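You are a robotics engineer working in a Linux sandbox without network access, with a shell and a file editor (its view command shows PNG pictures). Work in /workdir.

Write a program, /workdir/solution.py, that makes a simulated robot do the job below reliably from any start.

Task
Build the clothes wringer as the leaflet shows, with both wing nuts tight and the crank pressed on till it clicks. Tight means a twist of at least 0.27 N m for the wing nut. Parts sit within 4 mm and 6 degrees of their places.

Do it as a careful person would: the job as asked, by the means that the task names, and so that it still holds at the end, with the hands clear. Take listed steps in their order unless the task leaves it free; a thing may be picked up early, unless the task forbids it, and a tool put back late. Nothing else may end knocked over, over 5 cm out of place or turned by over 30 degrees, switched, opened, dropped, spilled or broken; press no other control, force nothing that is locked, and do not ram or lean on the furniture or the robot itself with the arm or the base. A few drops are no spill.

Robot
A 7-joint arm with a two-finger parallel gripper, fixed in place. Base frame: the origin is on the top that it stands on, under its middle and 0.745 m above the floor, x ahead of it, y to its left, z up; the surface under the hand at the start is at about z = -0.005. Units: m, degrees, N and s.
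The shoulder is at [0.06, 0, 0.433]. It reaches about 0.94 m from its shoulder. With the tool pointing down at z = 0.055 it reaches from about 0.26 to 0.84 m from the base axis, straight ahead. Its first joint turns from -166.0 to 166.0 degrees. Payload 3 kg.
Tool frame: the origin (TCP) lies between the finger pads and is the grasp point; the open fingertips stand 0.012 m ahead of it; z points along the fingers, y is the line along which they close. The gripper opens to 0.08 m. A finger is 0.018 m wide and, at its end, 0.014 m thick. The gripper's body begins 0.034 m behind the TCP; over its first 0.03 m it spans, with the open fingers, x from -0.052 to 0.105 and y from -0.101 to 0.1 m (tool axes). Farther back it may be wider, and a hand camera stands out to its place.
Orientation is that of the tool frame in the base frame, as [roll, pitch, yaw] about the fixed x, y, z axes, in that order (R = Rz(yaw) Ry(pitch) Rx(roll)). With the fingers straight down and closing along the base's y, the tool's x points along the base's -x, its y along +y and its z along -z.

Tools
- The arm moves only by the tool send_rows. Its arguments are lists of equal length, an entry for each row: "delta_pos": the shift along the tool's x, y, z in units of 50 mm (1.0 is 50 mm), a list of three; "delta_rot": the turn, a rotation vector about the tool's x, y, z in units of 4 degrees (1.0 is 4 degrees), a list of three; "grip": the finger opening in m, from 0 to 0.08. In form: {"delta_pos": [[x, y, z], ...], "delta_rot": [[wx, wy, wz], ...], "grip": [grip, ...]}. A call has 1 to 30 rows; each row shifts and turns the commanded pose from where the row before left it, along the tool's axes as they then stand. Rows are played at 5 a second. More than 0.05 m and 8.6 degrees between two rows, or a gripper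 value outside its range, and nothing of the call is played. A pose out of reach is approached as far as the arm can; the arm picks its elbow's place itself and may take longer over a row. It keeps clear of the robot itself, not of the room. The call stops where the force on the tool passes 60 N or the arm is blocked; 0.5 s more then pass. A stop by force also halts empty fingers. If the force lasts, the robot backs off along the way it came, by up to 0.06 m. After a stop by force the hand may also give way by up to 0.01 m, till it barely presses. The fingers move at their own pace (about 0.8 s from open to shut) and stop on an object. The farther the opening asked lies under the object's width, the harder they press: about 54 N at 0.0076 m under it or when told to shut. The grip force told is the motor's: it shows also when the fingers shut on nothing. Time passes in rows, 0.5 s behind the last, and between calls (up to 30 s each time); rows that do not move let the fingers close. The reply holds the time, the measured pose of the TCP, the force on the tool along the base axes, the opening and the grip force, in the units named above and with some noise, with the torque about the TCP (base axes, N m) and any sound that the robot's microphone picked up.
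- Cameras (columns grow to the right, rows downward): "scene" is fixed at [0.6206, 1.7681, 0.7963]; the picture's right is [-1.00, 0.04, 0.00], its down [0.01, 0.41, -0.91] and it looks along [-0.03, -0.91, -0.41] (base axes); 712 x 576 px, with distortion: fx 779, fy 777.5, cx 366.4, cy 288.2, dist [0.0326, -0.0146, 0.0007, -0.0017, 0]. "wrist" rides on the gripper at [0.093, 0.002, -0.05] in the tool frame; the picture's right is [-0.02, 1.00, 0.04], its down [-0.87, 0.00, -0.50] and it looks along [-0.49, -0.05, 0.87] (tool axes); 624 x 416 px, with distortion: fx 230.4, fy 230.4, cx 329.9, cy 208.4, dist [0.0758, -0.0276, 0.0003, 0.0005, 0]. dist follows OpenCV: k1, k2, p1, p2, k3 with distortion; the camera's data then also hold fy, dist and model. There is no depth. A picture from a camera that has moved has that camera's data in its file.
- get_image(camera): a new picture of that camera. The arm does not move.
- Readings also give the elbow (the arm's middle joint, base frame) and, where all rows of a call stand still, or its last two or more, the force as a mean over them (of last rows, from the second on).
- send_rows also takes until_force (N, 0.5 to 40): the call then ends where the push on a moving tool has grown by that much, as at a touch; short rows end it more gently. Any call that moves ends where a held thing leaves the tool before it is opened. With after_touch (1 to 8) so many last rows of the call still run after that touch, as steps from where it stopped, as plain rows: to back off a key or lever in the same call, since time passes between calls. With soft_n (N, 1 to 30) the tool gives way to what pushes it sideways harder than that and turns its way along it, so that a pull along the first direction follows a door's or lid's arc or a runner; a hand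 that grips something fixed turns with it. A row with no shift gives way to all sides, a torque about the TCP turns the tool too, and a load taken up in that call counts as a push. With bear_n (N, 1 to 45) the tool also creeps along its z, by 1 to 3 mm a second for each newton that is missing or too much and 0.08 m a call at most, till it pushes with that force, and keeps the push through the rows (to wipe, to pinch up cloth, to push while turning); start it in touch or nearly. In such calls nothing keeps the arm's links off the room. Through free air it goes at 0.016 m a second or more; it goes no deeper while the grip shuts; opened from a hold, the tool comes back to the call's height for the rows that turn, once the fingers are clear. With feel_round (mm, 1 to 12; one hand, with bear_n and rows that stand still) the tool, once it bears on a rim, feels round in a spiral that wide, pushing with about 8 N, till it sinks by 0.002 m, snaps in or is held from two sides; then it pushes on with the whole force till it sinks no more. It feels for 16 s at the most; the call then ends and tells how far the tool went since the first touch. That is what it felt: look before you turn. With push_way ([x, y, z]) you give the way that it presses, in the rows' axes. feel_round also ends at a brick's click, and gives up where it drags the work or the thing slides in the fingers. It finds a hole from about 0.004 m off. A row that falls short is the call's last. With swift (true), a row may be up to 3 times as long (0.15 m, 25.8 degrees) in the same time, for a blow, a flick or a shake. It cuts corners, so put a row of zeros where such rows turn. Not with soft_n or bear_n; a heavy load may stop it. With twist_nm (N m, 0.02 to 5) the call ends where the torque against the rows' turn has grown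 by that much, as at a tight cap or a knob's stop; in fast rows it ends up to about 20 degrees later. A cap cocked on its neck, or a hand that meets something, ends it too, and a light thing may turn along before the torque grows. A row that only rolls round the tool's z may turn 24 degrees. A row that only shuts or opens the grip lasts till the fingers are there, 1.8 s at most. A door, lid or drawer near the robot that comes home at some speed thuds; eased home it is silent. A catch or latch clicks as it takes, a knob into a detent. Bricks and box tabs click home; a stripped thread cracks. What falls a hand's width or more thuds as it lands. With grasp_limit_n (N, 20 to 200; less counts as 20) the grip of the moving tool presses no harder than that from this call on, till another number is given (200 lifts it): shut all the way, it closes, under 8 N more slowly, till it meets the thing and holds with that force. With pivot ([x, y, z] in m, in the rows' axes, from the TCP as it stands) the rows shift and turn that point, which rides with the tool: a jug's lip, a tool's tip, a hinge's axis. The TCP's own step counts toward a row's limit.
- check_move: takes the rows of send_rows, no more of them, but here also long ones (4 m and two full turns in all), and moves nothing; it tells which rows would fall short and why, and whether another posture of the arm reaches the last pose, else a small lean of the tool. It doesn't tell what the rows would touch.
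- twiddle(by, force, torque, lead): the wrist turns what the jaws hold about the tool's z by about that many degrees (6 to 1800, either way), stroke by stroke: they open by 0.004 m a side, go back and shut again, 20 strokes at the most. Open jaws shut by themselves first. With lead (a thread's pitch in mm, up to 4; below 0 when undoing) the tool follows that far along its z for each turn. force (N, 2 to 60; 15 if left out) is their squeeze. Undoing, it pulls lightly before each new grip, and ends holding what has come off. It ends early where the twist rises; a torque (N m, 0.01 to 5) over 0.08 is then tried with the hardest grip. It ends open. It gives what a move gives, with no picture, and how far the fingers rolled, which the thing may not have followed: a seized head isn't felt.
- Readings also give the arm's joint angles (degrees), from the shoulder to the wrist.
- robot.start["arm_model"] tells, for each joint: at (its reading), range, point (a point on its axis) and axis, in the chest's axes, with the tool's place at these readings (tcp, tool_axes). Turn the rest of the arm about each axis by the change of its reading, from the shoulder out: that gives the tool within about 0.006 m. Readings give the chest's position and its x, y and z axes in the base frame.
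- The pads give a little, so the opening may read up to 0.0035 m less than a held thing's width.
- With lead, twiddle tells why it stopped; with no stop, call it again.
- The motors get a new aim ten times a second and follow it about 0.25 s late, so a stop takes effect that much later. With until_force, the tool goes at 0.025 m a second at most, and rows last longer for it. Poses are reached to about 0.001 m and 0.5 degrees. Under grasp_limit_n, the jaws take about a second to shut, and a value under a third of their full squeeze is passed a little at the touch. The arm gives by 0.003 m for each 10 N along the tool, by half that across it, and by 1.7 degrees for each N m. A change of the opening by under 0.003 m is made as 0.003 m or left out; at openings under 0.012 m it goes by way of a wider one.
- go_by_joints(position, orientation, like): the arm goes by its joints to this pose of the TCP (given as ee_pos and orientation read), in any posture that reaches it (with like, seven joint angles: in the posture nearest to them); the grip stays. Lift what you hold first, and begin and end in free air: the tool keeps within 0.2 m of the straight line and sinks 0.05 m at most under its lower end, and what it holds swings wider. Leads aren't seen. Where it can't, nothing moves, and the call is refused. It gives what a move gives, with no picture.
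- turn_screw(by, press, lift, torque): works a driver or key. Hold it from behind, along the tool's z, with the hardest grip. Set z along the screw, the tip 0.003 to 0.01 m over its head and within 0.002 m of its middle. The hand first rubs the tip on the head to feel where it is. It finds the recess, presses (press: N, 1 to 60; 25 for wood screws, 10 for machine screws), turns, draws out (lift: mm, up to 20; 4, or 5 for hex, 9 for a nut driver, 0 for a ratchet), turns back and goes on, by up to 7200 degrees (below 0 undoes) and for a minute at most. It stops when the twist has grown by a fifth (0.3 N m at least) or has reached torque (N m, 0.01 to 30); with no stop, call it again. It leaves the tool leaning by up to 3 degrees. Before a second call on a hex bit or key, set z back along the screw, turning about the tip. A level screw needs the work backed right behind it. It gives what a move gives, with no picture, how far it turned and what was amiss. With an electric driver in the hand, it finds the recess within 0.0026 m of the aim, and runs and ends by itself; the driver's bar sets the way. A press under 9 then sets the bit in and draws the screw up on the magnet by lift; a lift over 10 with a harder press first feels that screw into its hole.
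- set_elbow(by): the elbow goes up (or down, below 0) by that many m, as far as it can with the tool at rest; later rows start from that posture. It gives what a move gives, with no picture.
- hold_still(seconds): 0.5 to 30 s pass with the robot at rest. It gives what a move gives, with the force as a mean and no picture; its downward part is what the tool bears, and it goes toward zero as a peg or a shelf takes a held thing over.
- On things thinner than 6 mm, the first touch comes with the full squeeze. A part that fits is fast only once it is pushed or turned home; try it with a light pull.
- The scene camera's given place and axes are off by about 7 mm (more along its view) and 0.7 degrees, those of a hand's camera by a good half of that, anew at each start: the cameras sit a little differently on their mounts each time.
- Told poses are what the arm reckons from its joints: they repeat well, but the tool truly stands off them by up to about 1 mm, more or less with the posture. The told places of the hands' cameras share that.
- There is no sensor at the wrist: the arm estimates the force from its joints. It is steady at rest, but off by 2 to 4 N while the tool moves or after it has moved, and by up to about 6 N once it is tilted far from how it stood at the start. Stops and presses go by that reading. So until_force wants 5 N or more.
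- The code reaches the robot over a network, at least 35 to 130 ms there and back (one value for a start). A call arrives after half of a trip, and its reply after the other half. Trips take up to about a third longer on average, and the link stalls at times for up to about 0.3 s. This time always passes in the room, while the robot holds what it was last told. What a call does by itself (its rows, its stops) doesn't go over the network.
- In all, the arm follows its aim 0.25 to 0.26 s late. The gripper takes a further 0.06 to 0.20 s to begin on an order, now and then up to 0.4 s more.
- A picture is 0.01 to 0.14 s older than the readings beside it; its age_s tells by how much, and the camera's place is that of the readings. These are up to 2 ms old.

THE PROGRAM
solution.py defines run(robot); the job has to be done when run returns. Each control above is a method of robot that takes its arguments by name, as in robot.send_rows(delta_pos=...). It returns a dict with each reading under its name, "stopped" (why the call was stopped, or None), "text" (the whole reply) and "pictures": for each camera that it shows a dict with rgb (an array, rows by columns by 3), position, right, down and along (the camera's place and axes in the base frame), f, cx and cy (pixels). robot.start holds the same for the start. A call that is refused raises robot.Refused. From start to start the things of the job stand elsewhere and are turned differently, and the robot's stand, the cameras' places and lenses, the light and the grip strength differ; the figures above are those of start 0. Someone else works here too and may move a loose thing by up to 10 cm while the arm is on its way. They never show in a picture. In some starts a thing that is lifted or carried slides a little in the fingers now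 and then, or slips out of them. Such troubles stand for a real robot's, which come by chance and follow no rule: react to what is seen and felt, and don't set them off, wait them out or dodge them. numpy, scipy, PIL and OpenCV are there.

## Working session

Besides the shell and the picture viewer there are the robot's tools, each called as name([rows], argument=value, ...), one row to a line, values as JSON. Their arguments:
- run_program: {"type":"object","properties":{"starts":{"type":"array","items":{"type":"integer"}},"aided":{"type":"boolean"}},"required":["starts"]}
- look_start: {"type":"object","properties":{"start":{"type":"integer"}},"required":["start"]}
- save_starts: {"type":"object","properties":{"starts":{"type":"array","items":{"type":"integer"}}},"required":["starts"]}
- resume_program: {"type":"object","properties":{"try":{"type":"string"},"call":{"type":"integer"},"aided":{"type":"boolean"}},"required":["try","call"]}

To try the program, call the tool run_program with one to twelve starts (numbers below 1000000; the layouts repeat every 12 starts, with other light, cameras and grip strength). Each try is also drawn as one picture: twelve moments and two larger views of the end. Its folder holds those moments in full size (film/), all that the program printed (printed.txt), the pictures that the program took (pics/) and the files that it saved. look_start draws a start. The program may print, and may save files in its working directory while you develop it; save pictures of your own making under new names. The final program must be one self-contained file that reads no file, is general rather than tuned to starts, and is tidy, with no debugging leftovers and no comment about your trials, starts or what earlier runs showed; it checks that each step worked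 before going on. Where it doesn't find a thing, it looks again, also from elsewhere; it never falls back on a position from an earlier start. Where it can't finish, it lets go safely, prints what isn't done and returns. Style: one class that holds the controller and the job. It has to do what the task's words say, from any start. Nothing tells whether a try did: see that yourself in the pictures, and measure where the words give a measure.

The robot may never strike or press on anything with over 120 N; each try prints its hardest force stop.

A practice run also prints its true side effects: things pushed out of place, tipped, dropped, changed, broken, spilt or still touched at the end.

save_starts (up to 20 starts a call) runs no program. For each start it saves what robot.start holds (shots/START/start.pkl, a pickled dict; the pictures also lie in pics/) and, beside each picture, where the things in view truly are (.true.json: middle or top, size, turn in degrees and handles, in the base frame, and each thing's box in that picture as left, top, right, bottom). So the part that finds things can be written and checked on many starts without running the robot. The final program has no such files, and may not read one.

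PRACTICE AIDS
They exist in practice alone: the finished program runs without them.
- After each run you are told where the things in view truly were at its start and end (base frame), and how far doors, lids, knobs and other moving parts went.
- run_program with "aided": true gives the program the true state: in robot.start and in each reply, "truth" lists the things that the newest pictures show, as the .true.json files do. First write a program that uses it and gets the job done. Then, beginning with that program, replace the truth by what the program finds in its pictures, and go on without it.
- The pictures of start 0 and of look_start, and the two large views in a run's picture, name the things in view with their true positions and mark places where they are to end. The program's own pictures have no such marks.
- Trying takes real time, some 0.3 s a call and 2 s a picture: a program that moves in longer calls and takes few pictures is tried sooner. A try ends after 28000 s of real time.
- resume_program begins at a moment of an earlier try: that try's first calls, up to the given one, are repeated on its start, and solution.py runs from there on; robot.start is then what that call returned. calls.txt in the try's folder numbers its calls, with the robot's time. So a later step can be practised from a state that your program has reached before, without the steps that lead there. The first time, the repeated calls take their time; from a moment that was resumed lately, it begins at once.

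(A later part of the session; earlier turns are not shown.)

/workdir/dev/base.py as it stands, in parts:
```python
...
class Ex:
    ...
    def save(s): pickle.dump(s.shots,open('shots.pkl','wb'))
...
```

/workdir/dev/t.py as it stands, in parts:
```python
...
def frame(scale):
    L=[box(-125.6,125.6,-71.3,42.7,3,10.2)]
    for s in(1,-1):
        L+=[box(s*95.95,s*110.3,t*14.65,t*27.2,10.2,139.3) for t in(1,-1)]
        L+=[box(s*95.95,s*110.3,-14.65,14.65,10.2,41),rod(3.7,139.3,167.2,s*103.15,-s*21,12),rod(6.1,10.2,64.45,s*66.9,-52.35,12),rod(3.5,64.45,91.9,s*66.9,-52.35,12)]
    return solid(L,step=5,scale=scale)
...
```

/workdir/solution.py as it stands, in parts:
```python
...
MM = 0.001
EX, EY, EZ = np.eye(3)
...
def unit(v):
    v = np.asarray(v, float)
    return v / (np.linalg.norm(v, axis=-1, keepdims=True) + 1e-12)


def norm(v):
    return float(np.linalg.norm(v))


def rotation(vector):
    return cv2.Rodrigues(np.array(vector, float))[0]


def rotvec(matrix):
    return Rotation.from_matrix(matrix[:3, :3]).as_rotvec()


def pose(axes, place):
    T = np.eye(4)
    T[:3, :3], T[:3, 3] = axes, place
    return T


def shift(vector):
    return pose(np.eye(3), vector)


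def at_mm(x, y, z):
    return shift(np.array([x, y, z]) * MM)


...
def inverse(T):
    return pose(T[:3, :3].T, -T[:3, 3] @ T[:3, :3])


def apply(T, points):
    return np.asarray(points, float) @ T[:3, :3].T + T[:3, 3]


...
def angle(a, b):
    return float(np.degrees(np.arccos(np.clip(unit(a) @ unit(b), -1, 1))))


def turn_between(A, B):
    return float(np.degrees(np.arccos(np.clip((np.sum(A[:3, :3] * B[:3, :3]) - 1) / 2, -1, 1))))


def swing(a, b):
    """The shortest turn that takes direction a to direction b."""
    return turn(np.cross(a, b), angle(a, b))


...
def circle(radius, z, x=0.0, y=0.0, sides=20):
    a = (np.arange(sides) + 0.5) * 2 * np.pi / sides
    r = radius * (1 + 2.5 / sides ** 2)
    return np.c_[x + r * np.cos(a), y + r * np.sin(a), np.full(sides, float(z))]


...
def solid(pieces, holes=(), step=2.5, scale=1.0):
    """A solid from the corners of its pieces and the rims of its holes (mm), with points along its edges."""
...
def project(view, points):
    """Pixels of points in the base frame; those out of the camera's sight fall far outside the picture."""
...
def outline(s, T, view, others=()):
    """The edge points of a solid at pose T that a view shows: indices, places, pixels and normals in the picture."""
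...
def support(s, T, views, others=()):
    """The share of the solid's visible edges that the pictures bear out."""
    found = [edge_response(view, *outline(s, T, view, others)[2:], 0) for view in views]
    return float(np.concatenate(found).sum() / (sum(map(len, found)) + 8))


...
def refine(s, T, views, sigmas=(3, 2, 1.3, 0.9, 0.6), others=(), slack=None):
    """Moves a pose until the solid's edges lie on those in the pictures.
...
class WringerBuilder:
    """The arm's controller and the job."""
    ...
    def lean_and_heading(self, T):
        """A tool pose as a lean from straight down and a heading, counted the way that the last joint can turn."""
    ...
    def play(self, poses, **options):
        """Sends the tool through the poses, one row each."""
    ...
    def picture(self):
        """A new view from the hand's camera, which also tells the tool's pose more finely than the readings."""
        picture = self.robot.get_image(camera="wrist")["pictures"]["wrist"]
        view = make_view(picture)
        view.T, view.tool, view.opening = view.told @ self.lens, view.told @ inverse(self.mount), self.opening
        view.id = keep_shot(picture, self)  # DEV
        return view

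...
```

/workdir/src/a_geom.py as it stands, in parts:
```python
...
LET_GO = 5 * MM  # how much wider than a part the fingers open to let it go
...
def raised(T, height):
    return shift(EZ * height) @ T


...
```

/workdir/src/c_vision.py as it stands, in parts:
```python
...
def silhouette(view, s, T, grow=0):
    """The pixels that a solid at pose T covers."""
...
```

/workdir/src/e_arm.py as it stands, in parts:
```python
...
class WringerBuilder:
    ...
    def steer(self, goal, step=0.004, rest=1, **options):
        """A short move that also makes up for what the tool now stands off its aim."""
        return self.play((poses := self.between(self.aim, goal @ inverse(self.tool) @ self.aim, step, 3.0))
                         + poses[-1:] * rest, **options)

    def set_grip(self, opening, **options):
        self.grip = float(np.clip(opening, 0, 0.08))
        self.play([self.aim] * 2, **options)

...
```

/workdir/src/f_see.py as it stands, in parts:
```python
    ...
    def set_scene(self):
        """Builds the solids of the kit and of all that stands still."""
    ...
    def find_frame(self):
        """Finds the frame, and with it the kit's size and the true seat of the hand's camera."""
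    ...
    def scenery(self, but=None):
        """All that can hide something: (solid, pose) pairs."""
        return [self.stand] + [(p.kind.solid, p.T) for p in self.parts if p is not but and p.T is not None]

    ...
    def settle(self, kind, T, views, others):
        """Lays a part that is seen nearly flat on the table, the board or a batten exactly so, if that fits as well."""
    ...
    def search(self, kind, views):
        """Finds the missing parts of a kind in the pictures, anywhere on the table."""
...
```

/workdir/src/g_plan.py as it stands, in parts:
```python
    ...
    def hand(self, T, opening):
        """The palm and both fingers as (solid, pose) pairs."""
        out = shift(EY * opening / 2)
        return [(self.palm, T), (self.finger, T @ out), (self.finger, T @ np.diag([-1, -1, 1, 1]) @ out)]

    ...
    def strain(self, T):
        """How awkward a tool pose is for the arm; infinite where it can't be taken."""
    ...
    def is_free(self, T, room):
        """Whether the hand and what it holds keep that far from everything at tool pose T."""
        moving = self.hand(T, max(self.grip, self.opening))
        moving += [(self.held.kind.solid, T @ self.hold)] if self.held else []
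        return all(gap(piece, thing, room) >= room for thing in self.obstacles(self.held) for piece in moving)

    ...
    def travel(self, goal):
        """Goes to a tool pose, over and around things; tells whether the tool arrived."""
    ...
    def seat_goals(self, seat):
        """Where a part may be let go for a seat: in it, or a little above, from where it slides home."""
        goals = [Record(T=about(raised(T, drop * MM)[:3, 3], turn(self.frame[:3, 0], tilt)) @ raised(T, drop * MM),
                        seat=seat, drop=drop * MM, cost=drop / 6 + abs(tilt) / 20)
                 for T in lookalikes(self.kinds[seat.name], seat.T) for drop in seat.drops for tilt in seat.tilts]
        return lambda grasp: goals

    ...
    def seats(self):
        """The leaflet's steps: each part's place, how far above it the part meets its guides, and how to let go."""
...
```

```bash
cd /workdir && cat dev/L.py dev/devlib.py dev/t_find.py dev/t_plan.py dev/par.sh; cat solution.py | tail -40; ls runs | tail -20; cat shots/0/pics/*wrist*.true.json | head -60
```

```text
import sys,pickle,glob,json,time,os
sys.path.insert(0,'/workdir/dev')
from mont import mont, Image
for _f in sorted(glob.glob('/workdir/src/*.py')): exec(compile(open(_f).read(),_f,'exec')) if not os.path.basename(_f)[0] in 'efghijk' else None
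exec(compile(''.join(open(_f).read() for _f in sorted(glob.glob('/workdir/src/[e-k]_*.py'))),'cls','exec'))
np.set_printoptions(precision=2,suppress=True,linewidth=220)
def log(*a): print(*a)
def shot(run,n):
    d=pickle.load(open(f'/workdir/runs/{run}/shots/{n:03d}.pkl','rb')); p=d['pic']; p['rgb']=cv2.imdecode(p['rgb'],1)
    v=make_view(p); v.tool=v.told@inverse(d['mount']); v.T=v.told@d['lens']; v.opening=d['opening']; v.mount=d['mount']; v.id=n; v.q=d['q']; v.lens=d['lens']
    return v
def shots(run): return [shot(run,i+1) for i in range(len(glob.glob(f'/workdir/runs/{run}/shots/*.pkl')))]
def truth(k):
    return json.load(open(glob.glob(f'/workdir/shots/{k}/pics/*scene.true.json')[0]))
def overlay(v,items,zoom=1,centre=None,rad=None,size=300,colour=(255,0,255),gamma=.8,occl=True):
    if centre is None:
        h,w=v.rgb.shape[:2]; M=np.array([[-zoom,0,(w-1)*zoom],[0,-zoom,(h-1)*zoom]],float); sz=(int(w*zoom),int(h*zoom))
    else:
        uv=project(v,centre); r=rad*v.f/max(.02,(centre-v.T[:3,3])@v.T[:3,2]); z=size/(2*r); M=np.array([[-z,0,size/2+uv[0]*z],[0,-z,size/2+uv[1]*z]]); sz=(size,size)
    im=cv2.warpAffine(v.rgb,M,sz,flags=cv2.INTER_CUBIC); im=(255*(im/255.)**gamma).astype(np.uint8)
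    for i,(s,T) in enumerate(items):
        _,px,n=outline(s,T,v,[o for j,o in enumerate(items) if j!=i] if occl else ())
        for p,q in zip(px@M[:,:2].T+M[:,2],n):
            t=np.array([-q[1],q[0]])*1.0; cv2.line(im,tuple(((p-t)*16).astype(int)),tuple(((p+t)*16).astype(int)),colour,1,cv2.LINE_AA,4)
    return Image.fromarray(im)
def load7(k):
    V=shots(f'007_start{k}'); F,sc,lens=pickle.load(open('/workdir/dev/cal007.pkl','rb'))[k]
    for v in V: v.T=v.told@lens; v.lens=lens
    return V,F,sc
K7=[0,1,3,4,5,6,7,8,9,10,11]

def ortho(V,F,z,x0=-560,x1=560,y0=-300,y1=260,res=1.25,ticks=True):
    X,Y=np.meshgrid(np.arange(x0,x1,res),np.arange(y1,y0,-res)); P=apply(F,np.stack([X,Y,np.full_like(X,z)],-1)*MM); A=[]
    for v in V:
        px=project(v,P); a=sample(v.rgb,px).astype(np.float32); d=P-v.T[:3,3]; a[~in_sight(v,px)|(np.linalg.norm(d,axis=-1)>-2*d[...,2])]=np.nan; A.append(a)
    A=np.sort(np.array(A),0); n=(~np.isnan(A)).sum(0); im=np.nan_to_num(np.take_along_axis(A,(np.maximum(n-1,0)//2)[None],0)[0]).astype(np.uint8).copy()
    if ticks:
      for x in range(-500,600,100):
        for y in range(-300,500,100): cv2.drawMarker(im,(int((x-x0)/res),int((y1-y)/res)),(255,0,0),0,6)
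    return Image.fromarray(im)
def fitdims(build,P,free,inst,sigmas=(3,2,1.5,1,.7,.6,.6),posew=.3,step=2):
    for sg in sigmas:
        pc,ho=build(Record(**P)); c0=np.vstack(pc+[h for h,_ in ho]); D=[]
        for k in free:
            a,b=build(Record(**{**P,k:P[k]+.01})); D.append((np.vstack(a+[h for h,_ in b])-c0)/.01*MM)
        n=len(free)+6*len(inst); Js=[];Pl=[];Tr=[]
        for i,o in enumerate(inst):
            s=o.s=solid(pc,ho,step=step,scale=o.scale); f,g,sh=s.src; o.mid=apply(o.T,s.middle)
            for v in o.views:
                seen=outline(s,o.T,v,getattr(o,'others',()))
                if not len(seen[0]): continue
                idx=v.index[v.kept]; e=edge_terms(v,*seen,sg); J=np.zeros((len(idx),n))
                for k,d in enumerate(D): J[:,k]=(((d[f]*(1-sh)+d[g]*sh)[idx]@o.T[:3,:3].T*o.scale)*e.gain).sum(1)
                b=len(free)+6*i; J[:,b:b+3]=e.gain*MM; J[:,b+3:b+6]=np.cross(e.points-o.mid,e.gain)*.01
                Js.append(J);Pl.append(e.place);Tr.append(e.trust)
        J=np.vstack(Js);Pl=np.vstack(Pl);Tr=np.vstack(Tr);x=np.zeros(n)
        reg=np.ones(n)*posew; reg[:len(free)]=max(1,20*(sg-1)**2)
        for it in range(6):
            w,r=match_steps(Pl,Tr,J@x,sg); x=np.linalg.solve((J.T*w)@J+np.diag(reg),J.T@(w*r))
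        for k,name in enumerate(free): P[name]=P[name]+float(x[k])
        for i,o in enumerate(inst):
            b=len(free)+6*i; o.T=shift(x[b:b+3]*MM)@about(o.mid,pose(rotation(x[b+3:b+6]*.01),0))@o.T
    print('w',w.mean().round(3),'rms',np.sqrt((w*(r-J@x)**2).sum()/w.sum()).round(3),{k:round(P[k],2) for k in free})
    for o in inst: o.s=solid(*build(Record(**P)),step=step,scale=o.scale)
    return P

NM={'drip pan':'pan','top bar':'bar','feed shelf':'shelf','bearing fork':'fork','pressure block':'block','cloth guide':'guide'}
def nm(t): return NM.get(t['name'],t['name'].split()[-1] if 'roller' not in t['name'] else t['name'])
def builder7(k):
    V,F,sc=load7(k); b=WringerBuilder(Record(start=pickle.load(open(f'/workdir/runs/007_start{k}/info.pkl','rb'))['start'])); b.frame,b.scale,b.lens=F,sc,V[0].lens; b.set_scene()
    for v in V: b.balance(v)
    return b,V
def why(b,T,opening,things):
    a=b.posture(T); r=[]
    if not np.isfinite(b.strain(T)): r.append('reach' if a is None else f'arm(b{a.bend:.0f},s{a.swivel:.0f},r{a.roll:.0f})')
    names=['table','board','frame','rests','robot','back']+[next(p.kind.name for p in b.parts if p.T is t[1]) for t in things[6:]]
    for n,piece,least in zip('PFF',b.hand(T,opening),(2.5,.4,.4)):
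        for m,t in zip(names,things):
            g=gap(piece,t,.005)/MM
            if g<least: r.append(f'{n}:{m}{g:.1f}')
    return ','.join(r[:3]) or 'OK'
def whypick(b,p,most=10):
    R=[]
    for g in p.kind.grasps:
        for T in lookalikes(p.kind,p.T):
            H=T@g.G; l=angle(H[:3,2],-EZ)
            if l<60 and (abs(H[2,1])<.3 or p.kind.name in('bar','block','crank')): R.append(f'w{g.width/MM:.0f}l{l*np.sign(H[2,0]):.0f} '+why(b,H,g.width+.006,b.obstacles(p)))
    print(p.kind.name,apply(inverse(b.frame),p.T[:3,3])/MM,'down',-p.T[2,:3],' | '.join(sorted(R,key=len)[:most]))


import pickle, time, os, json, traceback
np.set_printoptions(precision=2, suppress=True, linewidth=250)
_T0 = time.time()
_N = [0]
def log(*a):
    with open('log.txt', 'a') as f: print(*a, file=f)
def keep_shot(picture, b):
    os.makedirs('shots', exist_ok=True); _N[0] += 1
    p = dict(picture); p['rgb'] = cv2.imencode('.png', p['rgb'])[1]
    pickle.dump(dict(pic=p, tool=b.tool, opening=b.opening, q=b.joints, lens=b.lens, mount=b.mount), open(f'shots/{_N[0]:03d}.pkl', 'wb'))
    log('  shot', _N[0], 'real', round(time.time() - _T0), 'cpu', round(time.process_time()), 'sim', b.reply['time'])
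    return _N[0]
WringerBuilder.where = lambda self: (apply(inverse(self.frame), self.tool[:3, 3]) / MM).round(1) if getattr(self, 'frame', None) is not None else self.tool[:3, 3]
from L import *
for k in map(int,sys.argv[1:]):
    b,V=builder7(k); t0=time.process_time(); R=[]
    b.parts=[Record(kind=kd,T=None) for kd in b.kinds.values() for i in range(kd.count)]
    for kd in b.kinds.values():
        b.search(kd,V); f=b.found
        tr=[np.array(t['centre']) for t in truth(k)['things'] if nm(t)==kd.name]
        err=[min([norm(apply(x[1],kd.solid.middle)-c)/MM for c in tr]) if tr else (0 if j<2 else 99) for j,x in enumerate(f)]
        R.append((kd.name,[(round(float(x[0]),2),0,round(e,1)) for x,e in zip(f,err)]))
    print(k,round(time.process_time()-t0),[p.kind.name for p in b.parts if p.T is None],[(n,r[:3]) for n,r in R if max(x[2] for x in r[:b.kinds[n].count])>2.5]); pickle.dump((R,[(p.kind.name,p.T) for p in b.parts]),open(f'dev/fit1_{k}.pkl','wb'))
from L import *
def desc(b,T):
    a=b.posture(T); return f"l{angle(T[:3,2],-EZ):.0f} h{(b.lean_and_heading(T)[1]-np.degrees(np.arctan2(b.frame[1,0],b.frame[0,0])))%360:.0f}"
if __name__=='__main__':
  for k in map(int,sys.argv[1:]):
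    b,V=builder7(k); t0=time.process_time(); line=''
    b.parts=[Record(kind=b.kinds[n],T=T,seat=None) for n,T in pickle.load(open(f'dev/fit1_{k}.pkl','rb'))[1]]
    for seat in b.seats():
        C=[p for p in b.parts if p.kind.name==seat.name and not p.seat]
        P=[q for p in C if p.T is not None and (q:=b.plan(p,b.seat_goals(seat)))]
        if not P: line+='PARK '; P=[q for p in C if p.T is not None and (q:=b.plan(p,b.parking_goals(p)))]
        if P: q=min(P,key=lambda q:q.cost); p=q.part; line+=f"{seat.name[:5]} {q.cost:.1f} {desc(b,q.T@q.grasp.G).split()[0]}>{desc(b,q.goal.T@q.grasp.G)} d{q.goal.drop/MM:.0f} w{q.grasp.width/MM:.0f} r{q.grasp.roll:.0f} t{angle(q.goal.T[:3,2],EZ):.0f}| "
        else: p=C[0]; line+=seat.name.upper()+'| '
        p.seat=seat; p.T=seat.T if seat.name!='nut' else raised(seat.T,-.0135)
    print(k,round(time.process_time()-t0),'|'.join(x.replace(' r0','').replace(' t0','').replace(' d0','') for x in line.split('|') if x[1:5] not in ('driv','top ','spri','wash','guid')))
export OMP_NUM_THREADS=1 OPENBLAS_NUM_THREADS=1; cd /workdir; (python $1 0 1 3 4 5 6 > /tmp/o1 2>&1 &  python $1 7 8 9 10 11 >/tmp/o2 2>&1; wait); cat /tmp/o1 /tmp/o2
        view = make_view(picture)
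        view.T, view.tool, view.opening = view.told @ self.lens, view.told @ inverse(self.mount), self.opening
        view.id = keep_shot(picture, self)  # DEV
        return view

    def stance(self, x, y, z, heading, pitch=0.0):
        """A tool pose over the frame's point (mm): the camera looks along heading, and further down by pitch."""
        return self.frame @ at_mm(x, y, z) @ turn(EZ, heading) @ turn(EY, 180 + pitch)


import pickle, time, os, json, traceback
np.set_printoptions(precision=2, suppress=True, linewidth=250)
_T0 = time.time()
_N = [0]
def log(*a):
    with open('log.txt', 'a') as f: print(*a, file=f)
def keep_shot(picture, b):
    os.makedirs('shots', exist_ok=True); _N[0] += 1
    p = dict(picture); p['rgb'] = cv2.imencode('.png', p['rgb'])[1]
    pickle.dump(dict(pic=p, tool=b.tool, opening=b.opening, q=b.joints, lens=b.lens, mount=b.mount), open(f'shots/{_N[0]:03d}.pkl', 'wb'))
    log('  shot', _N[0], 'real', round(time.time() - _T0), 'cpu', round(time.process_time()), 'sim', b.reply['time'])
    return _N[0]
WringerBuilder.where = lambda self: (apply(inverse(self.frame), self.tool[:3, 3]) / MM).round(1) if getattr(self, 'frame', None) is not None else self.tool[:3, 3]
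def run(robot):
    b=WringerBuilder(robot); s=solid(*frame_shape(),step=5)
    v=make_view(robot.start['pictures']['scene'])
    c=np.log(cv2.GaussianBlur(v.rgb.astype(np.float32),(0,0),1)+8)
    g=((c[...,1]-c[...,0]>.3)&(c[...,1]-c[...,2]>.08)).astype(np.uint8)
    n,lab,st,ce=cv2.connectedComponentsWithStats(g)
    for k in np.argsort(-st[1:,4])+1:
        r=camera_rays(v,ce[k])[0]@v.T[:3,:3].T; p=v.T[:3,3]+r*(.04-v.T[2,3])/r[2]
        if r[2]<0 and .25<np.hypot(*p[:2])<.85: break
    p[2]=.004
    B=sorted((best_shift(s,shift(p)@turn(EZ,a),[v],grid(.07,.005),3,most=150) for a in range(0,360,4)),key=lambda b:-b[0])
    T=refine(s,B[0][1],[v],(5,4,3,2,1.3,.9),slack=(np.eye(3),(50,50,50,.3,.3,30)))
    e=v.T[:3,3]; b.frame=shift(e+(T[:3,3]-e)*(.004-e[2])/(T[2,3]-e[2]))@turn(EZ,np.degrees(np.arctan2(T[1,0],T[0,0])))
    pickle.dump(dict(frame=b.frame,start=dict(robot.start)),open('info.pkl','wb'))
    for st in [(70,-10,235,180,-10),(-110,-10,220,200,25),(-290,-60,200,200,0),(-300,-120,200,270,0),(-20,-40,220,270,10),(-70,-20,220,360,-10),(0,-50,220,420,20),(180,-130,215,380,25),
               (350,-150,140,360,15),(350,30,140,360,15),(400,-60,140,270,15),(240,0,150,270,15),(250,-170,140,270,15),(370,-130,140,200,15),(300,20,150,190,15)]:
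        T=b.stance(*st); b.move(T,rest=1); b.picture(); a=b.posture(T); log(a and (round(a.swivel),round(a.bend),round(a.roll)))
002_start9
003_start9
004_start9
005_start0
005_start9
006_start1
007_start0
007_start1
007_start10
007_start11
007_start2
007_start3
007_start4
007_start5
007_start6
007_start7
007_start8
007_start9
{"time_s": 0.0, "things": [{"name": "drip pan", "centre": [0.707, 0.144, 0.015], "size": [0.183, 0.054, 0.021], "yaw": 120.0, "tilt": 0, "foot_top_z": [0.004, 0.026], "box": [233, 225, 326, 286]}, {"name": "drive roller", "centre": [0.678, -0.04, 0.027], "size": [0.038, 0.038, 0.256], "yaw": -55.0, "tilt": 90, "foot_top_z": [0.006, 0.049], "box": [106, 196, 231, 292]}, {"name": "top roller", "centre": [0.73, -0.097, 0.027], "size": [0.038, 0.038, 0.237], "yaw": -55.0, "tilt": 90, "foot_top_z": [0.006, 0.049], "box": [93, 225, 207, 306]}, {"name": "top bar", "centre": [0.868, -0.185, 0.017], "size": [0.241, 0.055, 0.029], "yaw": 44.0, "tilt": 10, "foot_top_z": [-0.005, 0.039], "box": [89, 270, 200, 338]}, {"name": "feed shelf", "centre": [0.58, 0.323, 0.016], "size": [0.176, 0.034, 0.009], "yaw": -60.0, "tilt": 0, "foot_top_z": [0.012, 0.021], "box": [326, 165, 435, 231]}, {"name": "bearing fork", "centre": [0.291, 0.291, 0.035], "size": [0.024, 0.04, 0.061], "yaw": -57.0, "tilt": 0, "foot_top_z": [0.004, 0.065], "box": [365, -31, 376, -20]}, {"name": "pressure block", "centre": [0.3, 0.207, 0.011], "size": [0.024, 0.04, 0.025], "yaw": 29.0, "tilt": 26, "foot_top_z": [-0.005, 0.028], "box": [273, -31, 315, -5]}, {"name": "coil spring", "centre": [0.249, 0.446, 0.005], "size": [0.015, 0.015, 0.021], "yaw": 77.0, "tilt": 0, "foot_top_z": [-0.005, 0.016]}, {"name": "cloth guide", "centre": [0.535, 0.442, 0.016], "size": [0.021, 0.021, 0.023], "yaw": 93.0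, "tilt": 0, "foot_top_z": [0.004, 0.027], "box": [449, 165, 471, 184]}, {"name": "steel washer", "centre": [0.375, 0.459, 0.014], "size": [0.021, 0.021, 0.003], "yaw": -73.0, "tilt": 0, "foot_top_z": [0.012, 0.015], "box": [501, 32, 524, 55]}, {"name": "bearing fork", "centre": [0.237, 0.334, 0.035], "size": [0.024, 0.04, 0.061], "yaw": -123.0, "tilt": 0, "foot_top_z": [0.004, 0.065]}, {"name": "pressure block", "centre": [0.353, 0.33, 0.017], "size": [0.024, 0.04, 0.025], "yaw": 44.0, "tilt": 0, "foot_top_z": [0.004, 0.029], "box": [380, -5, 425, 49]}, {"name": "coil spring", "centre": [0.303, 0.425, 0.015], "size": [0.015, 0.015, 0.021], "yaw": -110.0, "tilt": 0, "foot_top_z": [0.004, 0.026]}, {"name": "cloth guide", "centre": [0.415, 0.338, 0.016], "size": [0.021, 0.021, 0.023], "yaw": 105.0, "tilt": 0, "foot_top_z": [0.004, 0.027], "box": [390, 76, 411, 96]}, {"name": "steel washer", "centre": [0.439, 0.496, 0.014], "size": [0.021, 0.021, 0.003], "yaw": -51.0, "tilt": 0, "foot_top_z": [0.012, 0.015], "box": [513, 93, 535, 112]}, {"name": "wringer crank", "centre": [0.538, 0.262, 0.014], "size": [0.056, 0.02, 0.065], "yaw": -54.0, "tilt": 90, "foot_top_z": [0.003, 0.025], "box": [315, 164, 366, 197]}]}
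```

View /workdir/start0/pics/000_scene.png

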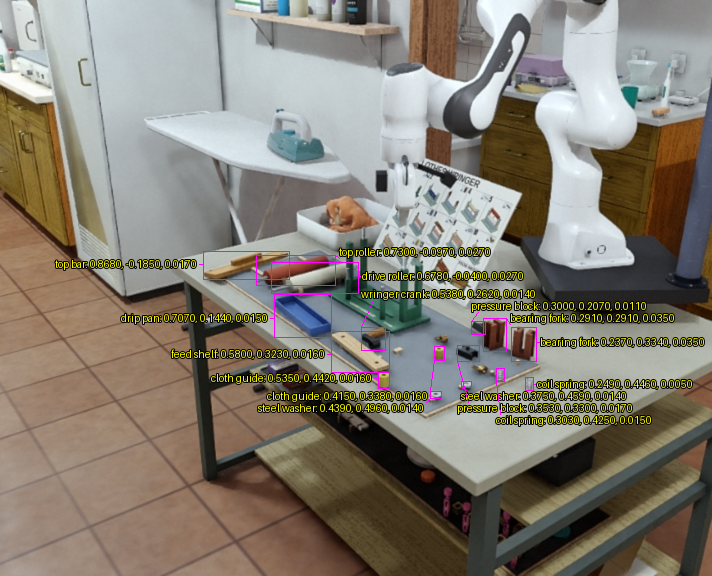

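```bash
cd /workdir && cat > src/h_act.py <<'EOF'

    # ------------------------------------------------------------ taking and setting down

    def inspect(self, plan):
        """Looks at a part from close by on the way to its grasp; tells whether it lies where the plan has it."""
        part, s = plan.part, plan.part.kind.solid
        at = plan.T @ plan.grasp.G
        top = apply(part.T, s.corners)[:, 2].max()
        hover = shift(backward(at) * (top - at[2, 3] + 32 * MM)) @ at
        upright = pose(swing(at[:3, 2], -EZ)[:3, :3] @ at[:3, :3], np.r_[at[:2, 3], top + 55 * MM])
        first = [raised(T, up * MM) @ at_mm(-back, 0, 0) for up in (0, 30, 70, 110) for back in (60, 30)
                 for T in (upright, raised(hover, 20 * MM))]
        self.grip = min(plan.opening, 0.08)
        first = next((T for T in first if self.strain(T) < 9 and self.is_free(T, 15 * MM)), raised(hover, 0.05))
        views = [self.picture() for T in (first, hover) if self.travel(T)]
        if not views:
            return False
        others = self.scenery(part) + [self.board]
        T = self.settle(part.kind, refine(s, plan.T, views, (4, 3, 2, 1.3, 0.9, 0.6), others, (np.eye(3), (3, 3, 2, 4, 4, 6))),
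                        views, others)
        T = unspun(part.kind, T, plan.T)
        merit = self.merit(part.kind, T, views, others[:-1])
        log("inspect", part.kind.name, "merit", round(merit, 2), self.terms, "moved", (T - plan.T)[:3, 3] / MM, round(turn_between(T, plan.T), 1), true_error(self, part.kind, T))  # DEV
        show(self, views, part.kind, T)  # DEV
        if merit < 0.4:
            part.T = None
            return False
        still = norm((T - plan.T)[:3, 3]) < 3 * MM and turn_between(T, plan.T) < 6
        part.T = plan.T = T
        return still and norm((self.tool - hover)[:3, 3]) < 0.01

    def take(self, plan):
        """Grasps a part from over it and lifts it; tells whether it is in the hand."""
        part, grasp = plan.part, plan.grasp
        at = plan.T @ grasp.G
        start = self.aim
        self.steer(shift(backward(at) * (self.tool[2, 3] - at[2, 3] - 12 * MM)) @ at, step=0.008, rest=0)
        if not (self.steer(shift(backward(at) * 3 * MM) @ at, step=0.005, until_force=9) and
                self.steer(at, until_force=9) or norm((self.tool - at)[:3, 3]) < 2.5 * MM):
            self.steer(start, step=0.01)
            return False
        self.set_grip(0, grasp_limit_n=30 if part.kind.name == "pan" else 200)
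        slip = inverse(self.tool) @ at
        self.held, self.hold = part, pose(rotation(rotvec(slip) * EY), slip[:3, 3] * [1, 0, 1]) @ inverse(grasp.G)
        log("took", part.kind.name, "width", round(grasp.width / MM, 1), self.opening / MM, slip[:3, 3] / MM, self.reply["grip_force"])  # DEV
        if abs(self.opening - grasp.width) > 4.5 * MM:
            self.held = None
            self.set_grip(plan.opening)
            self.steer(start, step=0.01)
            return False
        self.steer(raised(self.tool, 0.025), step=0.008, rest=0)
        return True

    def check_hold(self):
        """Looks at the part in the hand and notes how it now sits there; tells whether it is still there."""
        view, s = self.picture(), self.held.kind.solid
        view.free = ~np.any([silhouette(view, *piece, 2) for piece in self.hand(view.tool, self.opening)[:1]], axis=0)
        others = self.hand(view.tool, self.opening)[1:] + self.scenery(self.held)
        T = refine(s, view.tool @ self.hold, [view], (3, 2, 1.3, 0.9, 0.6), others, (view.tool, (0.1, 0.1, 0.2, 0.3, 1, 0.3)))
        log("hold", self.held.kind.name, (inverse(view.tool) @ T - self.hold)[:3, 3] / MM, np.degrees(rotvec(inverse(view.tool) @ T @ inverse(self.hold))), round(support(s, view.tool @ self.hold, [view], others), 2), round(support(s, T, [view], others), 2), true_error(self, self.held.kind, view.tool @ self.hold), true_error(self, self.held.kind, T))  # DEV
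        show(self, [view], self.held.kind, T)  # DEV
        self.hold = unspun(self.held.kind, inverse(view.tool) @ T, self.hold)
        return self.opening > 5 * MM

    def let_go(self):
        """Opens the fingers a little and draws them off upward."""
        self.held.T, self.held = self.tool @ self.hold, None
        self.set_grip(self.opening + LET_GO + MM)
        self.steer(shift(backward(self.tool) * 0.03) @ self.tool, step=0.008)

    def insert(self, goal):
        """Lowers the held part along its guides to the goal; tells whether it got there."""
        seat, end = goal.seat, goal.T
        mouth = raised(end, seat.entry - goal.drop)
        if not self.travel(raised(mouth, 14 * MM) @ inverse(self.hold)) or not self.check_hold():
            return False
        grasp = inverse(self.hold)
        for up in (7, 3):
            self.steer(raised(mouth, up * MM) @ grasp)
        self.steer(raised(end, -MM * (goal.drop == 0)) @ grasp, step=0.003, until_force=7)
        left = (self.tool @ self.hold - end)[2, 3]
        log("left", left / MM, true_error(self, self.held.kind, self.tool @ self.hold))  # DEV
        if left > 2.5 * MM:
            self.play([self.aim] * 4, bear_n=8, feel_round=3)
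            log(self.reply["text"])  # DEV
            self.aim = self.tool
            self.steer(raised(self.tool, end[2, 3] - (self.tool @ self.hold)[2, 3]), step=0.003, until_force=7)
            left = (self.tool @ self.hold - end)[2, 3]
            log("left", left / MM, true_error(self, self.held.kind, self.tool @ self.hold))  # DEV
        return left < 2.5 * MM

    def fit(self, seat):
        """Does one step of the leaflet."""
        for attempt in range(3):
            plans = [plan for part in self.parts if part.kind.name == seat.name and not part.seat and part.T is not None
                     and (plan := self.plan(part, self.seat_goals(seat)))]
            if not plans:
                log("NO PLAN", seat.name)  # DEV
                return False
            plan = min(plans, key=lambda plan: plan.cost)
            log("plan", seat.name, describe(self, plan))  # DEV
            if self.inspect(plan) and self.take(plan):
                if not self.insert(plan.goal):
                    return False
                self.let_go()
                plan.part.T, plan.part.seat = seat.T, seat
                show(self, [self.picture()], plan.part.kind, seat.T)  # DEV
                log("SEATED", seat.name, true_error(self, plan.part.kind, seat.T))  # DEV
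                return True
        return False
EOF
cat >> src/b_tkinds.py <<'EOF'


def unspun(kind, T, like):
    """The pose T, but for a round part without the turn about its own axis that sets it apart from the other pose."""
    if not kind.tube and "roller" not in kind.name:
        return T
    return pose(swing(like[:3, 2], T[:3, 2])[:3, :3] @ like[:3, :3], T[:3, 3])


def backward(T):
    """The way up that keeps to the plane of the pads, for the tool at T."""
    return unit(EZ - T[:3, 1] * T[2, 1])
EOF
cat > dev/devlib.py <<'EOF'


import pickle, time, os, json, traceback, glob
np.set_printoptions(precision=1, suppress=True, linewidth=250)
_T0 = time.time()
_N = [0]
_TILES = []
_NM = {'drip pan': 'pan', 'top bar': 'bar', 'feed shelf': 'shelf', 'bearing fork': 'fork', 'pressure block': 'block', 'cloth guide': 'guide', 'coil spring': 'spring', 'steel washer': 'washer', 'wringer crank': 'crank'}
def log(*a):
    with open('log.txt', 'a') as f: print(*[round(float(x), 4) if isinstance(x, (float, np.floating)) else x for x in a], file=f)
def keep_shot(picture, b):
    os.makedirs('shots', exist_ok=True); _N[0] += 1
    p = dict(picture); p['rgb'] = cv2.imencode('.png', p['rgb'])[1]
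    pickle.dump(dict(pic=p, tool=b.tool, opening=b.opening, q=b.joints, lens=b.lens, mount=b.mount, frame=b.frame, scale=b.scale, truth=b.robot.truth,
                     parts=[(q.kind.name, q.T, bool(q.seat)) for q in b.parts], held=b.held and b.held.kind.name, hold=b.hold), open(f'shots/{_N[0]:03d}.pkl', 'wb'))
    log('  shot', _N[0], 'call', b.robot.calls, 'real', round(time.time() - _T0), 'cpu', round(time.process_time()), 'sim', b.reply['time'])
    return _N[0]
def true_error(b, kind, T):
    """estimate minus truth, frame axes"""
    c = apply(T, kind.solid.middle)
    found = [(norm(c - t['centre']), t) for t in b.robot.truth or [] if _NM.get(t['name'], t['name']) == kind.name]
    if not found: return ''
    t = min(found, key=lambda f: f[0])[1]
    return f"TRUE{(c - t['centre']) @ b.frame[:3, :3] / MM} tilt {t.get('tilt')}"
def describe(b, q):
    def d(T): return f"l{angle(T[:3, 2], -EZ):.0f} h{(b.lean_and_heading(T)[1] - np.degrees(np.arctan2(b.frame[1, 0], b.frame[0, 0]))) % 360:.0f}"
    return f"cost {q.cost:.1f} at {apply(inverse(b.frame), q.T[:3, 3]) / MM} up {q.T[2, :3]} {d(q.T @ q.grasp.G)} > {d(q.goal.T @ q.grasp.G)} drop {q.goal.drop / MM:.0f} w{q.grasp.width / MM:.0f} G{q.grasp.G[:3, 3] / MM} r{q.grasp.roll}"
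def show(b, views, kind, T, size=240):
    for v in views:
        c = apply(T, kind.solid.middle); uv = project(v, c); r = min(230, (kind.solid.radius * 1.1 + .014) * v.f / max(.02, (c - v.T[:3, 3]) @ v.T[:3, 2])); z = size / (2 * r)
        uv = np.clip(uv, 0, [624, 416]); M = np.array([[-z, 0, size / 2 + uv[0] * z], [0, -z, size / 2 + uv[1] * z]])
        im = (255 * (cv2.warpAffine(v.rgb, M, (size, size), flags=cv2.INTER_CUBIC) / 255.) ** .8).astype(np.uint8)
        for p in outline(kind.solid, T, v, [b.stand])[1] @ M[:, :2].T + M[:, 2]: cv2.circle(im, tuple((p * 16).astype(int)), 8, (255, 0, 255), -1, cv2.LINE_AA, 4)
        cv2.putText(im, f'{v.id}', (2, 12), 0, .45, (255, 255, 0), 1); os.makedirs('tiles', exist_ok=True); _TILES.append(0)
        cv2.imwrite(f'tiles/{len(_TILES):03d}_{v.id:03d}.png', im[..., ::-1])
WringerBuilder.where = lambda self: (apply(inverse(self.frame), self.tool[:3, 3]) / MM).round(1) if getattr(self, 'frame', None) is not None else self.tool[:3, 3]
class Counted:
    def __init__(self, robot): self.inner, self.calls, self.truth, self.start, self.Refused = robot, 0, None, robot.start, robot.Refused
    def __getattr__(self, name):
        def call(**k):
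            self.calls += 1; r = getattr(self.inner, name)(**k)
            if r.get('truth'): self.truth = r['truth']['things'] if isinstance(r['truth'], dict) else r['truth']
            extra = [l for l in r['text'].split('\n') if 'sound' in l.lower() or 'hear' in l.lower()]
            if extra: log('SOUND', self.calls, extra)
            return r
        return call
def checkpoint(b, label):
    os.makedirs('states', exist_ok=True); r, b.robot = b.robot, None
    keep = {k: b.__dict__.pop(k) for k in ('survey',) if k in b.__dict__}
    pickle.dump((b.__dict__, r.calls, label), open(f'states/{r.calls:04d}.pkl', 'wb')); b.robot = r; b.__dict__.update(keep)
    log('== CHECK', label, 'call', r.calls, 'real', round(time.time() - _T0), 'cpu', round(time.process_time()), 'sim', b.reply['time'])
def restore(robot):
    """The builder, fresh or as it was at the resumed moment."""
    robot = Counted(robot)
    if robot.start.get('time', 1) == 0: return WringerBuilder(robot), None
    state, robot.calls, label = pickle.load(open(open('/workdir/dev/resume.txt').read().strip(), 'rb'))
    b = WringerBuilder.__new__(WringerBuilder); b.__dict__.update(state); b.robot = robot; b.set_scene()
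    for p in b.parts: p.kind = b.kinds[p.kind.name]
    log('resumed', label, robot.calls, robot.start.get('ee_pos'), b.tool[:3, 3].tolist())
    return b, label
EOF
cat > dev/run_main.py <<'EOF'
def run(robot):
    b, label = restore(robot)
    try:
        if label is None:
            views = b.find_frame()
            b.parts = [Record(kind=k, T=None, seat=None) for k in b.kinds.values() for _ in range(k.count)]
            for k in b.kinds.values(): b.search(k, views)
            log('missing', [p.kind.name for p in b.parts if p.T is None])
        for n, seat in list(enumerate(b.seats()))[label or 0:12]:
            checkpoint(b, n)
            if not b.fit(seat): break
        else: checkpoint(b, 12)
    except Exception:
        log(traceback.format_exc()); print(traceback.format_exc()[-600:])
EOF
cat > mk.sh <<'EOF'
#!/bin/bash
# mk.sh [run file] [resume state]
cd /workdir; cat src/*.py dev/devlib.py dev/${1:-run_main}.py > solution.py; [ -n "$2" ] && ls /workdir/runs/$2/states/$(printf %04d $3).pkl > dev/resume.txt; python -c "import ast;ast.parse(open('solution.py').read())"
EOF
chmod +x mk.sh; ./mk.sh; head -5 runs/007_start0/calls.txt; df -h /workdir | tail -1; du -sh runs; bash dev/par.sh dev/t_plan.py
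```

```text
1 3.4 s send_rows
2 3.5 s get_image
3 6.2 s send_rows
4 6.3 s get_image
5 8.6 s send_rows
/dev/vda        252G  1.9G   80G   3% /
382M	runs
0 31 pan 2.3 l8>l8 h180 w54| fork 8.5 l24>l24 h270 d39 w24| fork 5.2 l24>l24 h270 d12 w24| block 6.8 l24>l24 h270 d24 w24| PARK block 7.9 l20>l29 h240 w40 t16| PARK BAR| PARK NUT| PARK NUT| shelf 7.6 l1>l36 h0 d22 w34 t36| PARK CRANK| 
1 22 pan 1.8 l9>l8 h180 w52| fork 5.7 l16>l16 h90 d18 w23| fork 4.0 l24>l24 h270 d12 w23| block 5.7 l16>l16 h90 d8 w23| block 4.7 l16>l16 h270 d12 w23| bar 3.3 l31>l31 h0 w16| PARK NUT| PARK NUT| shelf 6.9 l2>l34 h360 d22 w33 t34| PARK GUIDE| PARK CRANK| 
3 28 PARK pan 1.7 l2>l0 h330 w54| fork 9.7 l8>l8 h270 d39 w24| PARK fork 3.3 l38>l38 h240 w40| block 6.4 l31>l31 h270 d24 w24| block 4.0 l24>l24 h270 d10 w24| PARK BAR| PARK NUT| PARK NUT| shelf 7.4 l16>l43 h174 d22 w35 t40| PARK CRANK| 
4 31 pan 2.4 l8>l8 h180 w56| fork 8.7 l8>l8 h270 d33 w25| fork 4.5 l24>l24 h270 d15 w25| block 4.1 l0>l0 h270 d12 w25| block 4.3 l31>l31 h270 d10 w25| PARK BAR| nut 4.1 l26>l64 h252 w38| PARK NUT| PARK SHELF| crank 9.0 l38>l52 h180 w57 t90| 
5 29 pan 1.5 l8>l8 h180 w53| fork 7.2 l0>l0 h270 d24 w23| fork 3.6 l8>l8 h270 d9 w23| block 4.0 l0>l0 h270 d12 w23| block 3.9 l16>l16 h270 d10 w23| bar 1.4 l1>l0 h0 w16| nut 1.3 l0>l0 h270 w37| PARK NUT| shelf 7.2 l1>l36 h180 d22 w34 t36| PARK crank 4.4 l45>l37 h90 w54 t8| 
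6 28 pan 2.3 l8>l8 h180 w55| fork 10.0 l16>l16 h270 d39 w24| fork 5.0 l16>l16 h270 d15 w24| block 5.3 l19>l8 h270 d18 w24| PARK BLOCK| bar 3.9 l5>l10 h180 w18 r10| PARK NUT| PARK NUT| shelf 7.4 l8>l41 h357 d22 w35 t40| PARK CRANK| 
7 31 pan 2.4 l9>l8 h180 w52| fork 8.6 l31>l31 h270 d36 w23| PARK FORK| block 6.0 l24>l24 h270 d22 w23| block 4.9 l24>l24 h270 d10 w23| PARK BAR| PARK WASHER| PARK NUT| PARK NUT| shelf 7.5 l8>l39 h357 d22 w33 t38| PARK crank 5.5 l32>l58 h270 w53 t8| 
8 25 pan 1.7 l8>l8 h180 w53| fork 8.3 l16>l16 h270 d39 w23| fork 7.3 l8>l8 h270 d12 w23| block 5.9 l24>l24 h270 d22 w23| block 4.1 l24>l24 h270 d10 w23| bar 3.4 l19>l24 h0 w16| PARK WASHER| PARK NUT| PARK NUT| shelf 6.9 l8>l39 h177 d22 w34 t38| crank 9.0 l38>l52 h180 w54 t90| 
9 28 pan 1.9 l8>l8 h180 w55| fork 5.4 l0>l0 h90 d9 w24| fork 4.8 l24>l24 h270 d15 w24| block 5.6 l8>l8 h270 d18 w24| block 3.3 l24>l24 h270 d10 w24| PARK BAR| nut 4.0 l26>l64 h72 w37| PARK NUT| shelf 8.1 l16>l43 h174 d22 w35 t40| crank 9.1 l38>l52 h180 w56 t90| 
10 29 pan 2.2 l8>l8 h180 w53| fork 7.7 l8>l8 h270 d33 w23| fork 4.1 l24>l24 h270 d12 w23| block 5.4 l16>l16 h270 d22 w23| block 4.1 l24>l24 h270 d10 w23| bar 1.3 l10>l16 h0 w16| PARK NUT| PARK NUT| shelf 7.0 l8>l39 h357 d22 w34 t38| PARK CRANK| 
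11 27 pan 1.8 l2>l0 h180 w53| fork 6.9 l0>l0 h270 d24 w23| fork 3.5 l8>l8 h270 d9 w23| block 3.7 l0>l0 h270 d12 w23| PARK BLOCK| PARK BAR| nut 4.2 l26>l64 h72 w36| PARK NUT| shelf 6.8 l8>l39 h177 d22 w34 t38| PARK crank 4.6 l17>l51 h270 w54 t8| 
```

run_program(starts=[9], aided=true)

```text
start 9: the program ran to its end; ended at 376 s after 188 calls; force stops 0; side effects: the hand isn't clear of wr spring0; picture: runs/008_start9/film.png
truly, at the start (base frame, m): drip pan middle [0.636, 0.405, 0.02], turned -33.0 degrees; drive roller middle [0.759, 0.176, 0.033], turned -33.0 degrees; top roller middle [0.686, 0.211, 0.033], turned 147.0 degrees; top bar middle [0.877, 0.068, 0.024], turned -69.0 degrees; feed shelf middle [0.446, 0.498, 0.022], turned -36.0 degrees; bearing fork middle [0.279, 0.471, 0.04], turned 154.0 degrees; pressure block middle [0.335, 0.427, 0.022], turned -93.0 degrees; coil spring middle [0.151, 0.484, 0.02], turned 63.0 degrees; cloth guide middle [0.355, 0.654, 0.011], turned 150.0 degrees; steel washer middle [0.214, 0.558, 0.019], turned -37.0 degrees; bearing fork middle [0.121, 0.403, 0.04], turned -83.0 degrees; pressure block middle [0.227, 0.365, 0.022], turned -29.0 degrees; coil spring middle [0.163, 0.513, 0.02], turned -41.0 degrees; cloth guide middle [0.293, 0.365, 0.021], turned -175.0 degrees; steel washer middle [0.248, 0.624, 0.019], turned 169.0 degrees; wringer crank middle [0.398, 0.459, 0.042], turned 147.0 degrees
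truly, at the end (base frame, m): drip pan middle [0.487, 0.27, 0.032], turned 147.0 degrees; drive roller middle [0.478, 0.275, 0.07], turned 57.0 degrees; top roller middle [0.487, 0.269, 0.108], turned -123.0 degrees; top bar middle [0.877, 0.068, 0.024], turned -69.0 degrees; feed shelf middle [0.446, 0.498, 0.022], turned -36.0 degrees; bearing fork middle [0.399, 0.325, 0.083], turned -33.0 degrees; pressure block middle [0.398, 0.325, 0.127], turned -33.0 degrees; coil spring middle [0.576, 0.212, 0.14], turned 57.0 degrees; cloth guide middle [0.355, 0.654, 0.011], turned 150.0 degrees; steel washer middle [0.214, 0.558, 0.019], turned -37.0 degrees; bearing fork middle [0.576, 0.212, 0.083], turned -33.0 degrees; pressure block middle [0.576, 0.212, 0.127], turned -32.0 degrees; coil spring middle [0.398, 0.324, 0.14], turned -69.0 degrees; cloth guide middle [0.293, 0.365, 0.021], turned -175.0 degrees; steel washer middle [0.248, 0.624, 0.019], turned 169.0 degrees; wringer crank middle [0.398, 0.459, 0.042], turned 147.0 degrees
```

```bash
cd /workdir && cat > dev/tiles.py <<'EOF'
import sys,glob
sys.path.insert(0,'/workdir/dev')
from PIL import Image
run=sys.argv[1]; a=int(sys.argv[2]) if len(sys.argv)>2 else 0; b=int(sys.argv[3]) if len(sys.argv)>3 else 9999; sz=int(sys.argv[4]) if len(sys.argv)>4 else 160
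F=[f for f in sorted(glob.glob(f'/workdir/runs/{run}/tiles/*.png')) if a<=int(f[-7:-4])<=b]
n=min(len(F),1280//sz); im=Image.new('RGB',(n*sz,-(-len(F)//n)*sz))
for i,f in enumerate(F): im.paste(Image.open(f).resize((sz,sz),Image.LANCZOS),(i%n*sz,i//n*sz))
im.save('/workdir/v/a.png')
EOF
python dev/tiles.py 008_start9; grep -v '^  \|^travel' runs/008_start9/log.txt | cut -c1-190
```

```text
frame [487.  268.4  10.3] 1.0205 [ 0.5 -0.4  7.3] 0.566
missing []
== CHECK 0 call 28 real 67 cpu 39 sim 41.8
plan pan cost 1.9 at [ -51.5 -195.8   -2.1] up [ 0. -0.  1.] l8 h360 > l8 h180 drop 0 w55 G[16.9  0.  17.2] r0.0
inspect pan merit 0.92 (0.7, 0.9, 0.02) moved [-0.1 -0.5  1. ] 2.2 TRUE[0.4 0.  0. ] tilt 0
took pan width 54.7 54.1 [-0.1 -0.  -0.2] 27.6
hold pan [-0.1 -0.   0.4] [ 0.1 -0.1 -0.2] 0.57 0.63 TRUE[-0.3  0.4  0.4] tilt 0 TRUE[-0.3  0.3  0. ] tilt 0
left 1.2343 TRUE[-0.2  0.1 -0.4] tilt 0
SEATED pan TRUE[-0.9  1.4 -0.6] tilt 0
== CHECK 1 call 47 real 118 cpu 39 sim 106.8
plan fork cost 5.3 at [284.3 -58.8  -0.5] up [-0. -0.  1.] l0 h277 > l0 h90 drop 9 w24 G[  0.  -11.2  62.1] r0.0
inspect fork merit 0.79 (0.62, 0.66, 0.0) moved [ 0.3 -0.2 -0.1] 0.2 TRUE[-0.5  0.1  0.6] tilt 0
took fork width 24.1 23.7 [-0.4  0.2  0. ] 47.0
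hold fork [-0.3  0.3  0. ] [-0.5 -0.3 -0.3] 0.55 0.6 TRUE[0.5 0.9 0.6] tilt 1 TRUE[0.4 1.  0.6] tilt 1
left -0.8576 TRUE[-0.3  0.2  0.1] tilt 0
SEATED fork TRUE[ 0.6  0.5 -0.1] tilt 0
== CHECK 2 call 66 real 169 cpu 43 sim 147.5
plan fork cost 4.8 at [380.5  83.1  -0.2] up [ 0. -0.  1.] l24 h219 > l24 h270 drop 15 w24 G[  0.  -14.1  61.5] r0.0
inspect fork merit 0.76 (0.6, 0.66, 0.0) moved [ 0.3 -0.3 -0.2] 0.4 TRUE[-0.8 -0.3  0.7] tilt 0
took fork width 24.1 23.9 [-0.5 -0.4 -0.5] 47.1
hold fork [ 0.1 -0.2  0.3] [ 0.3  0.1 -0.1] 0.49 0.52 TRUE[ 0.5 -0.2  0.9] tilt 0 TRUE[ 0.3 -0.   0.7] tilt 0
left 1.1334 TRUE[-0.4  0.3  0.1] tilt 0
SEATED fork TRUE[ 0.1  0.4 -0.1] tilt 0
== CHECK 3 call 85 real 219 cpu 44 sim 186.6
plan drive roller cost 1.6 at [-278.5  -58.    22.3] up [-1.  0.  0.] l8 h270 > l21 h1 drop 0 w39 G[-3.   0.  14.7] r0.0
inspect drive roller merit 0.63 (0.53, 0.4, 0.01) moved [-0.  -0.6  1. ] 0.4 TRUE[0.2 1.2 0.6] tilt 90
took drive roller width 39.1 38.4 [-0.1 -0.2 -0.2] 46.9
hold drive roller [-0.  -0.   0.4] [-0.1 -0.3  0.2] 0.36 0.42 TRUE[ 0.  -0.4  0.9] tilt 90 TRUE[-0.  -0.3  0.6] tilt 90
left 1.1956 TRUE[-0.3 -0.3  0.4] tilt 90
SEATED drive roller TRUE[-1.3  0.8 -0.8] tilt 90
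== CHECK 4 call 102 real 254 cpu 45 sim 217.8
plan top roller cost 0.6 at [-198.7  -57.7   22.7] up [-1.   0.2  0. ] l13 h271 > l13 h1 drop 0 w39 G[-3.   0.   0.4] r0.0
inspect top roller merit 0.82 (0.58, 0.96, 0.01) moved [ 0.6  0.  -0.2] 0.2 TRUE[-0.6  0.7 -0.2] tilt 90
took top roller width 39.1 38.4 [-0.3  0.1  0.1] 46.1
hold top roller [-0.  -0.  -0.1] [ 0.  -0.3 -0.1] 0.39 0.4 TRUE[-0.  -0.2  0.9] tilt 90 TRUE[ 0.  -0.2  0.9] tilt 90
left 0.1897 TRUE[0.  0.2 0.5] tilt 90
SEATED top roller TRUE[-0.4  0.6  0.3] tilt 90
== CHECK 5 call 119 real 283 cpu 46 sim 247.5
plan block cost 5.6 at [213.2 -52.2  -0.3] up [0. 0. 1.] l8 h210 > l8 h270 drop 18 w24 G[ 0.  10.1 17.1] r0.0
inspect block merit 0.57 (0.46, 0.45, 0.04) moved [ 0.5 -0.3 -0.2] 0.2 TRUE[-0.9 -0.3 -0.4] tilt 0
took block width 24.1 23.7 [-0.4  0.1  0.3] 46.7
hold block [ 0.1  0.  -0.4] [-0.   0.5 -0. ] 0.28 0.35 TRUE[-0.7 -0.5 -0.1] tilt 0 TRUE[-0.7 -0.6  0.3] tilt 0
left 0.8556 TRUE[-0.5  0.2  0.3] tilt 0
SEATED block TRUE[-0.2 -0.  -1.5] tilt 0
== CHECK 6 call 137 real 313 cpu 48 sim 281.6
plan block cost 3.3 at [271.2  58.   -0.3] up [0. 0. 1.] l24 h274 > l24 h270 drop 10 w24 G[  0.  -14.5  16.5] r0.0
inspect block merit 0.55 (0.41, 0.85, 0.28) moved [ 0.1 -0.  -0.1] 0.1 TRUE[-0.  -0.5 -0.4] tilt 0
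took block width 24.1 23.7 [-0.3 -0.1 -0. ] 46.5
hold block [ 0.  -0.   0.1] [ 0.1  0.3 -0.1] 0.5 0.5 TRUE[ 0.  -0.1 -0.6] tilt 0 TRUE[-0.  -0.1 -0.6] tilt 0
left -1.0769 TRUE[-0.2  0.2 -0.6] tilt 1
SEATED block TRUE[ 0.1  0.5 -1.6] tilt 0
== CHECK 7 call 154 real 341 cpu 49 sim 310.2
plan spring cost 2.3 at [405.2 -31.8  -0.6] up [0. 0. 1.] l8 h298 > l8 h270 drop 3 w15 G[ 1.4  0.  24.2] r0.0
inspect spring merit 0.68 (0.52, 0.82, 0.17) moved [ 0.  -0.3  0.1] 0.0 TRUE[0.2 0.4 0.4] tilt 0
took spring width 15.3 14.3 [-0.2 -0.6  0.4] 46.6
hold spring [-0.1  0.   0.2] [ 0.  -0.4  0. ] 0.22 0.22 TRUE[-0.4 -0.1  1. ] tilt 0 TRUE[-0.4 -0.   0.8] tilt 0
left 0.6524 TRUE[-0.6  0.2  0.5] tilt 0
SEATED spring TRUE[ 0.3 -0.9 -1.1] tilt 0
== CHECK 8 call 171 real 382 cpu 59 sim 346.6
plan spring cost 0.6 at [399.7  -1.   -0.6] up [-0. -0.  1.] l16 h277 > l16 h270 drop 0 w15 G[ 1.1  0.  18.1] r0.0
inspect spring merit 0.6 (0.48, 0.75, 0.25) moved [ 0.1  0.  -0. ] 0.0 TRUE[ 0.4 -0.1  0.4] tilt 0
took spring width 15.3 14.5 [ 0.2 -0.2 -0.1] 47.1
hold spring [-0.1 -0.   0.2] [-0.  -0.6  0. ] 0.26 0.27 TRUE[0.1 0.1 0.6] tilt 0 TRUE[0.  0.1 0.5] tilt 0
left 1.6502 TRUE[-0.1 -0.   0.5] tilt 0
SEATED spring TRUE[ 0.1  0.5 -1.2] tilt 0
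== CHECK 9 call 188 real 417 cpu 60 sim 375.8
NO PLAN bar
```

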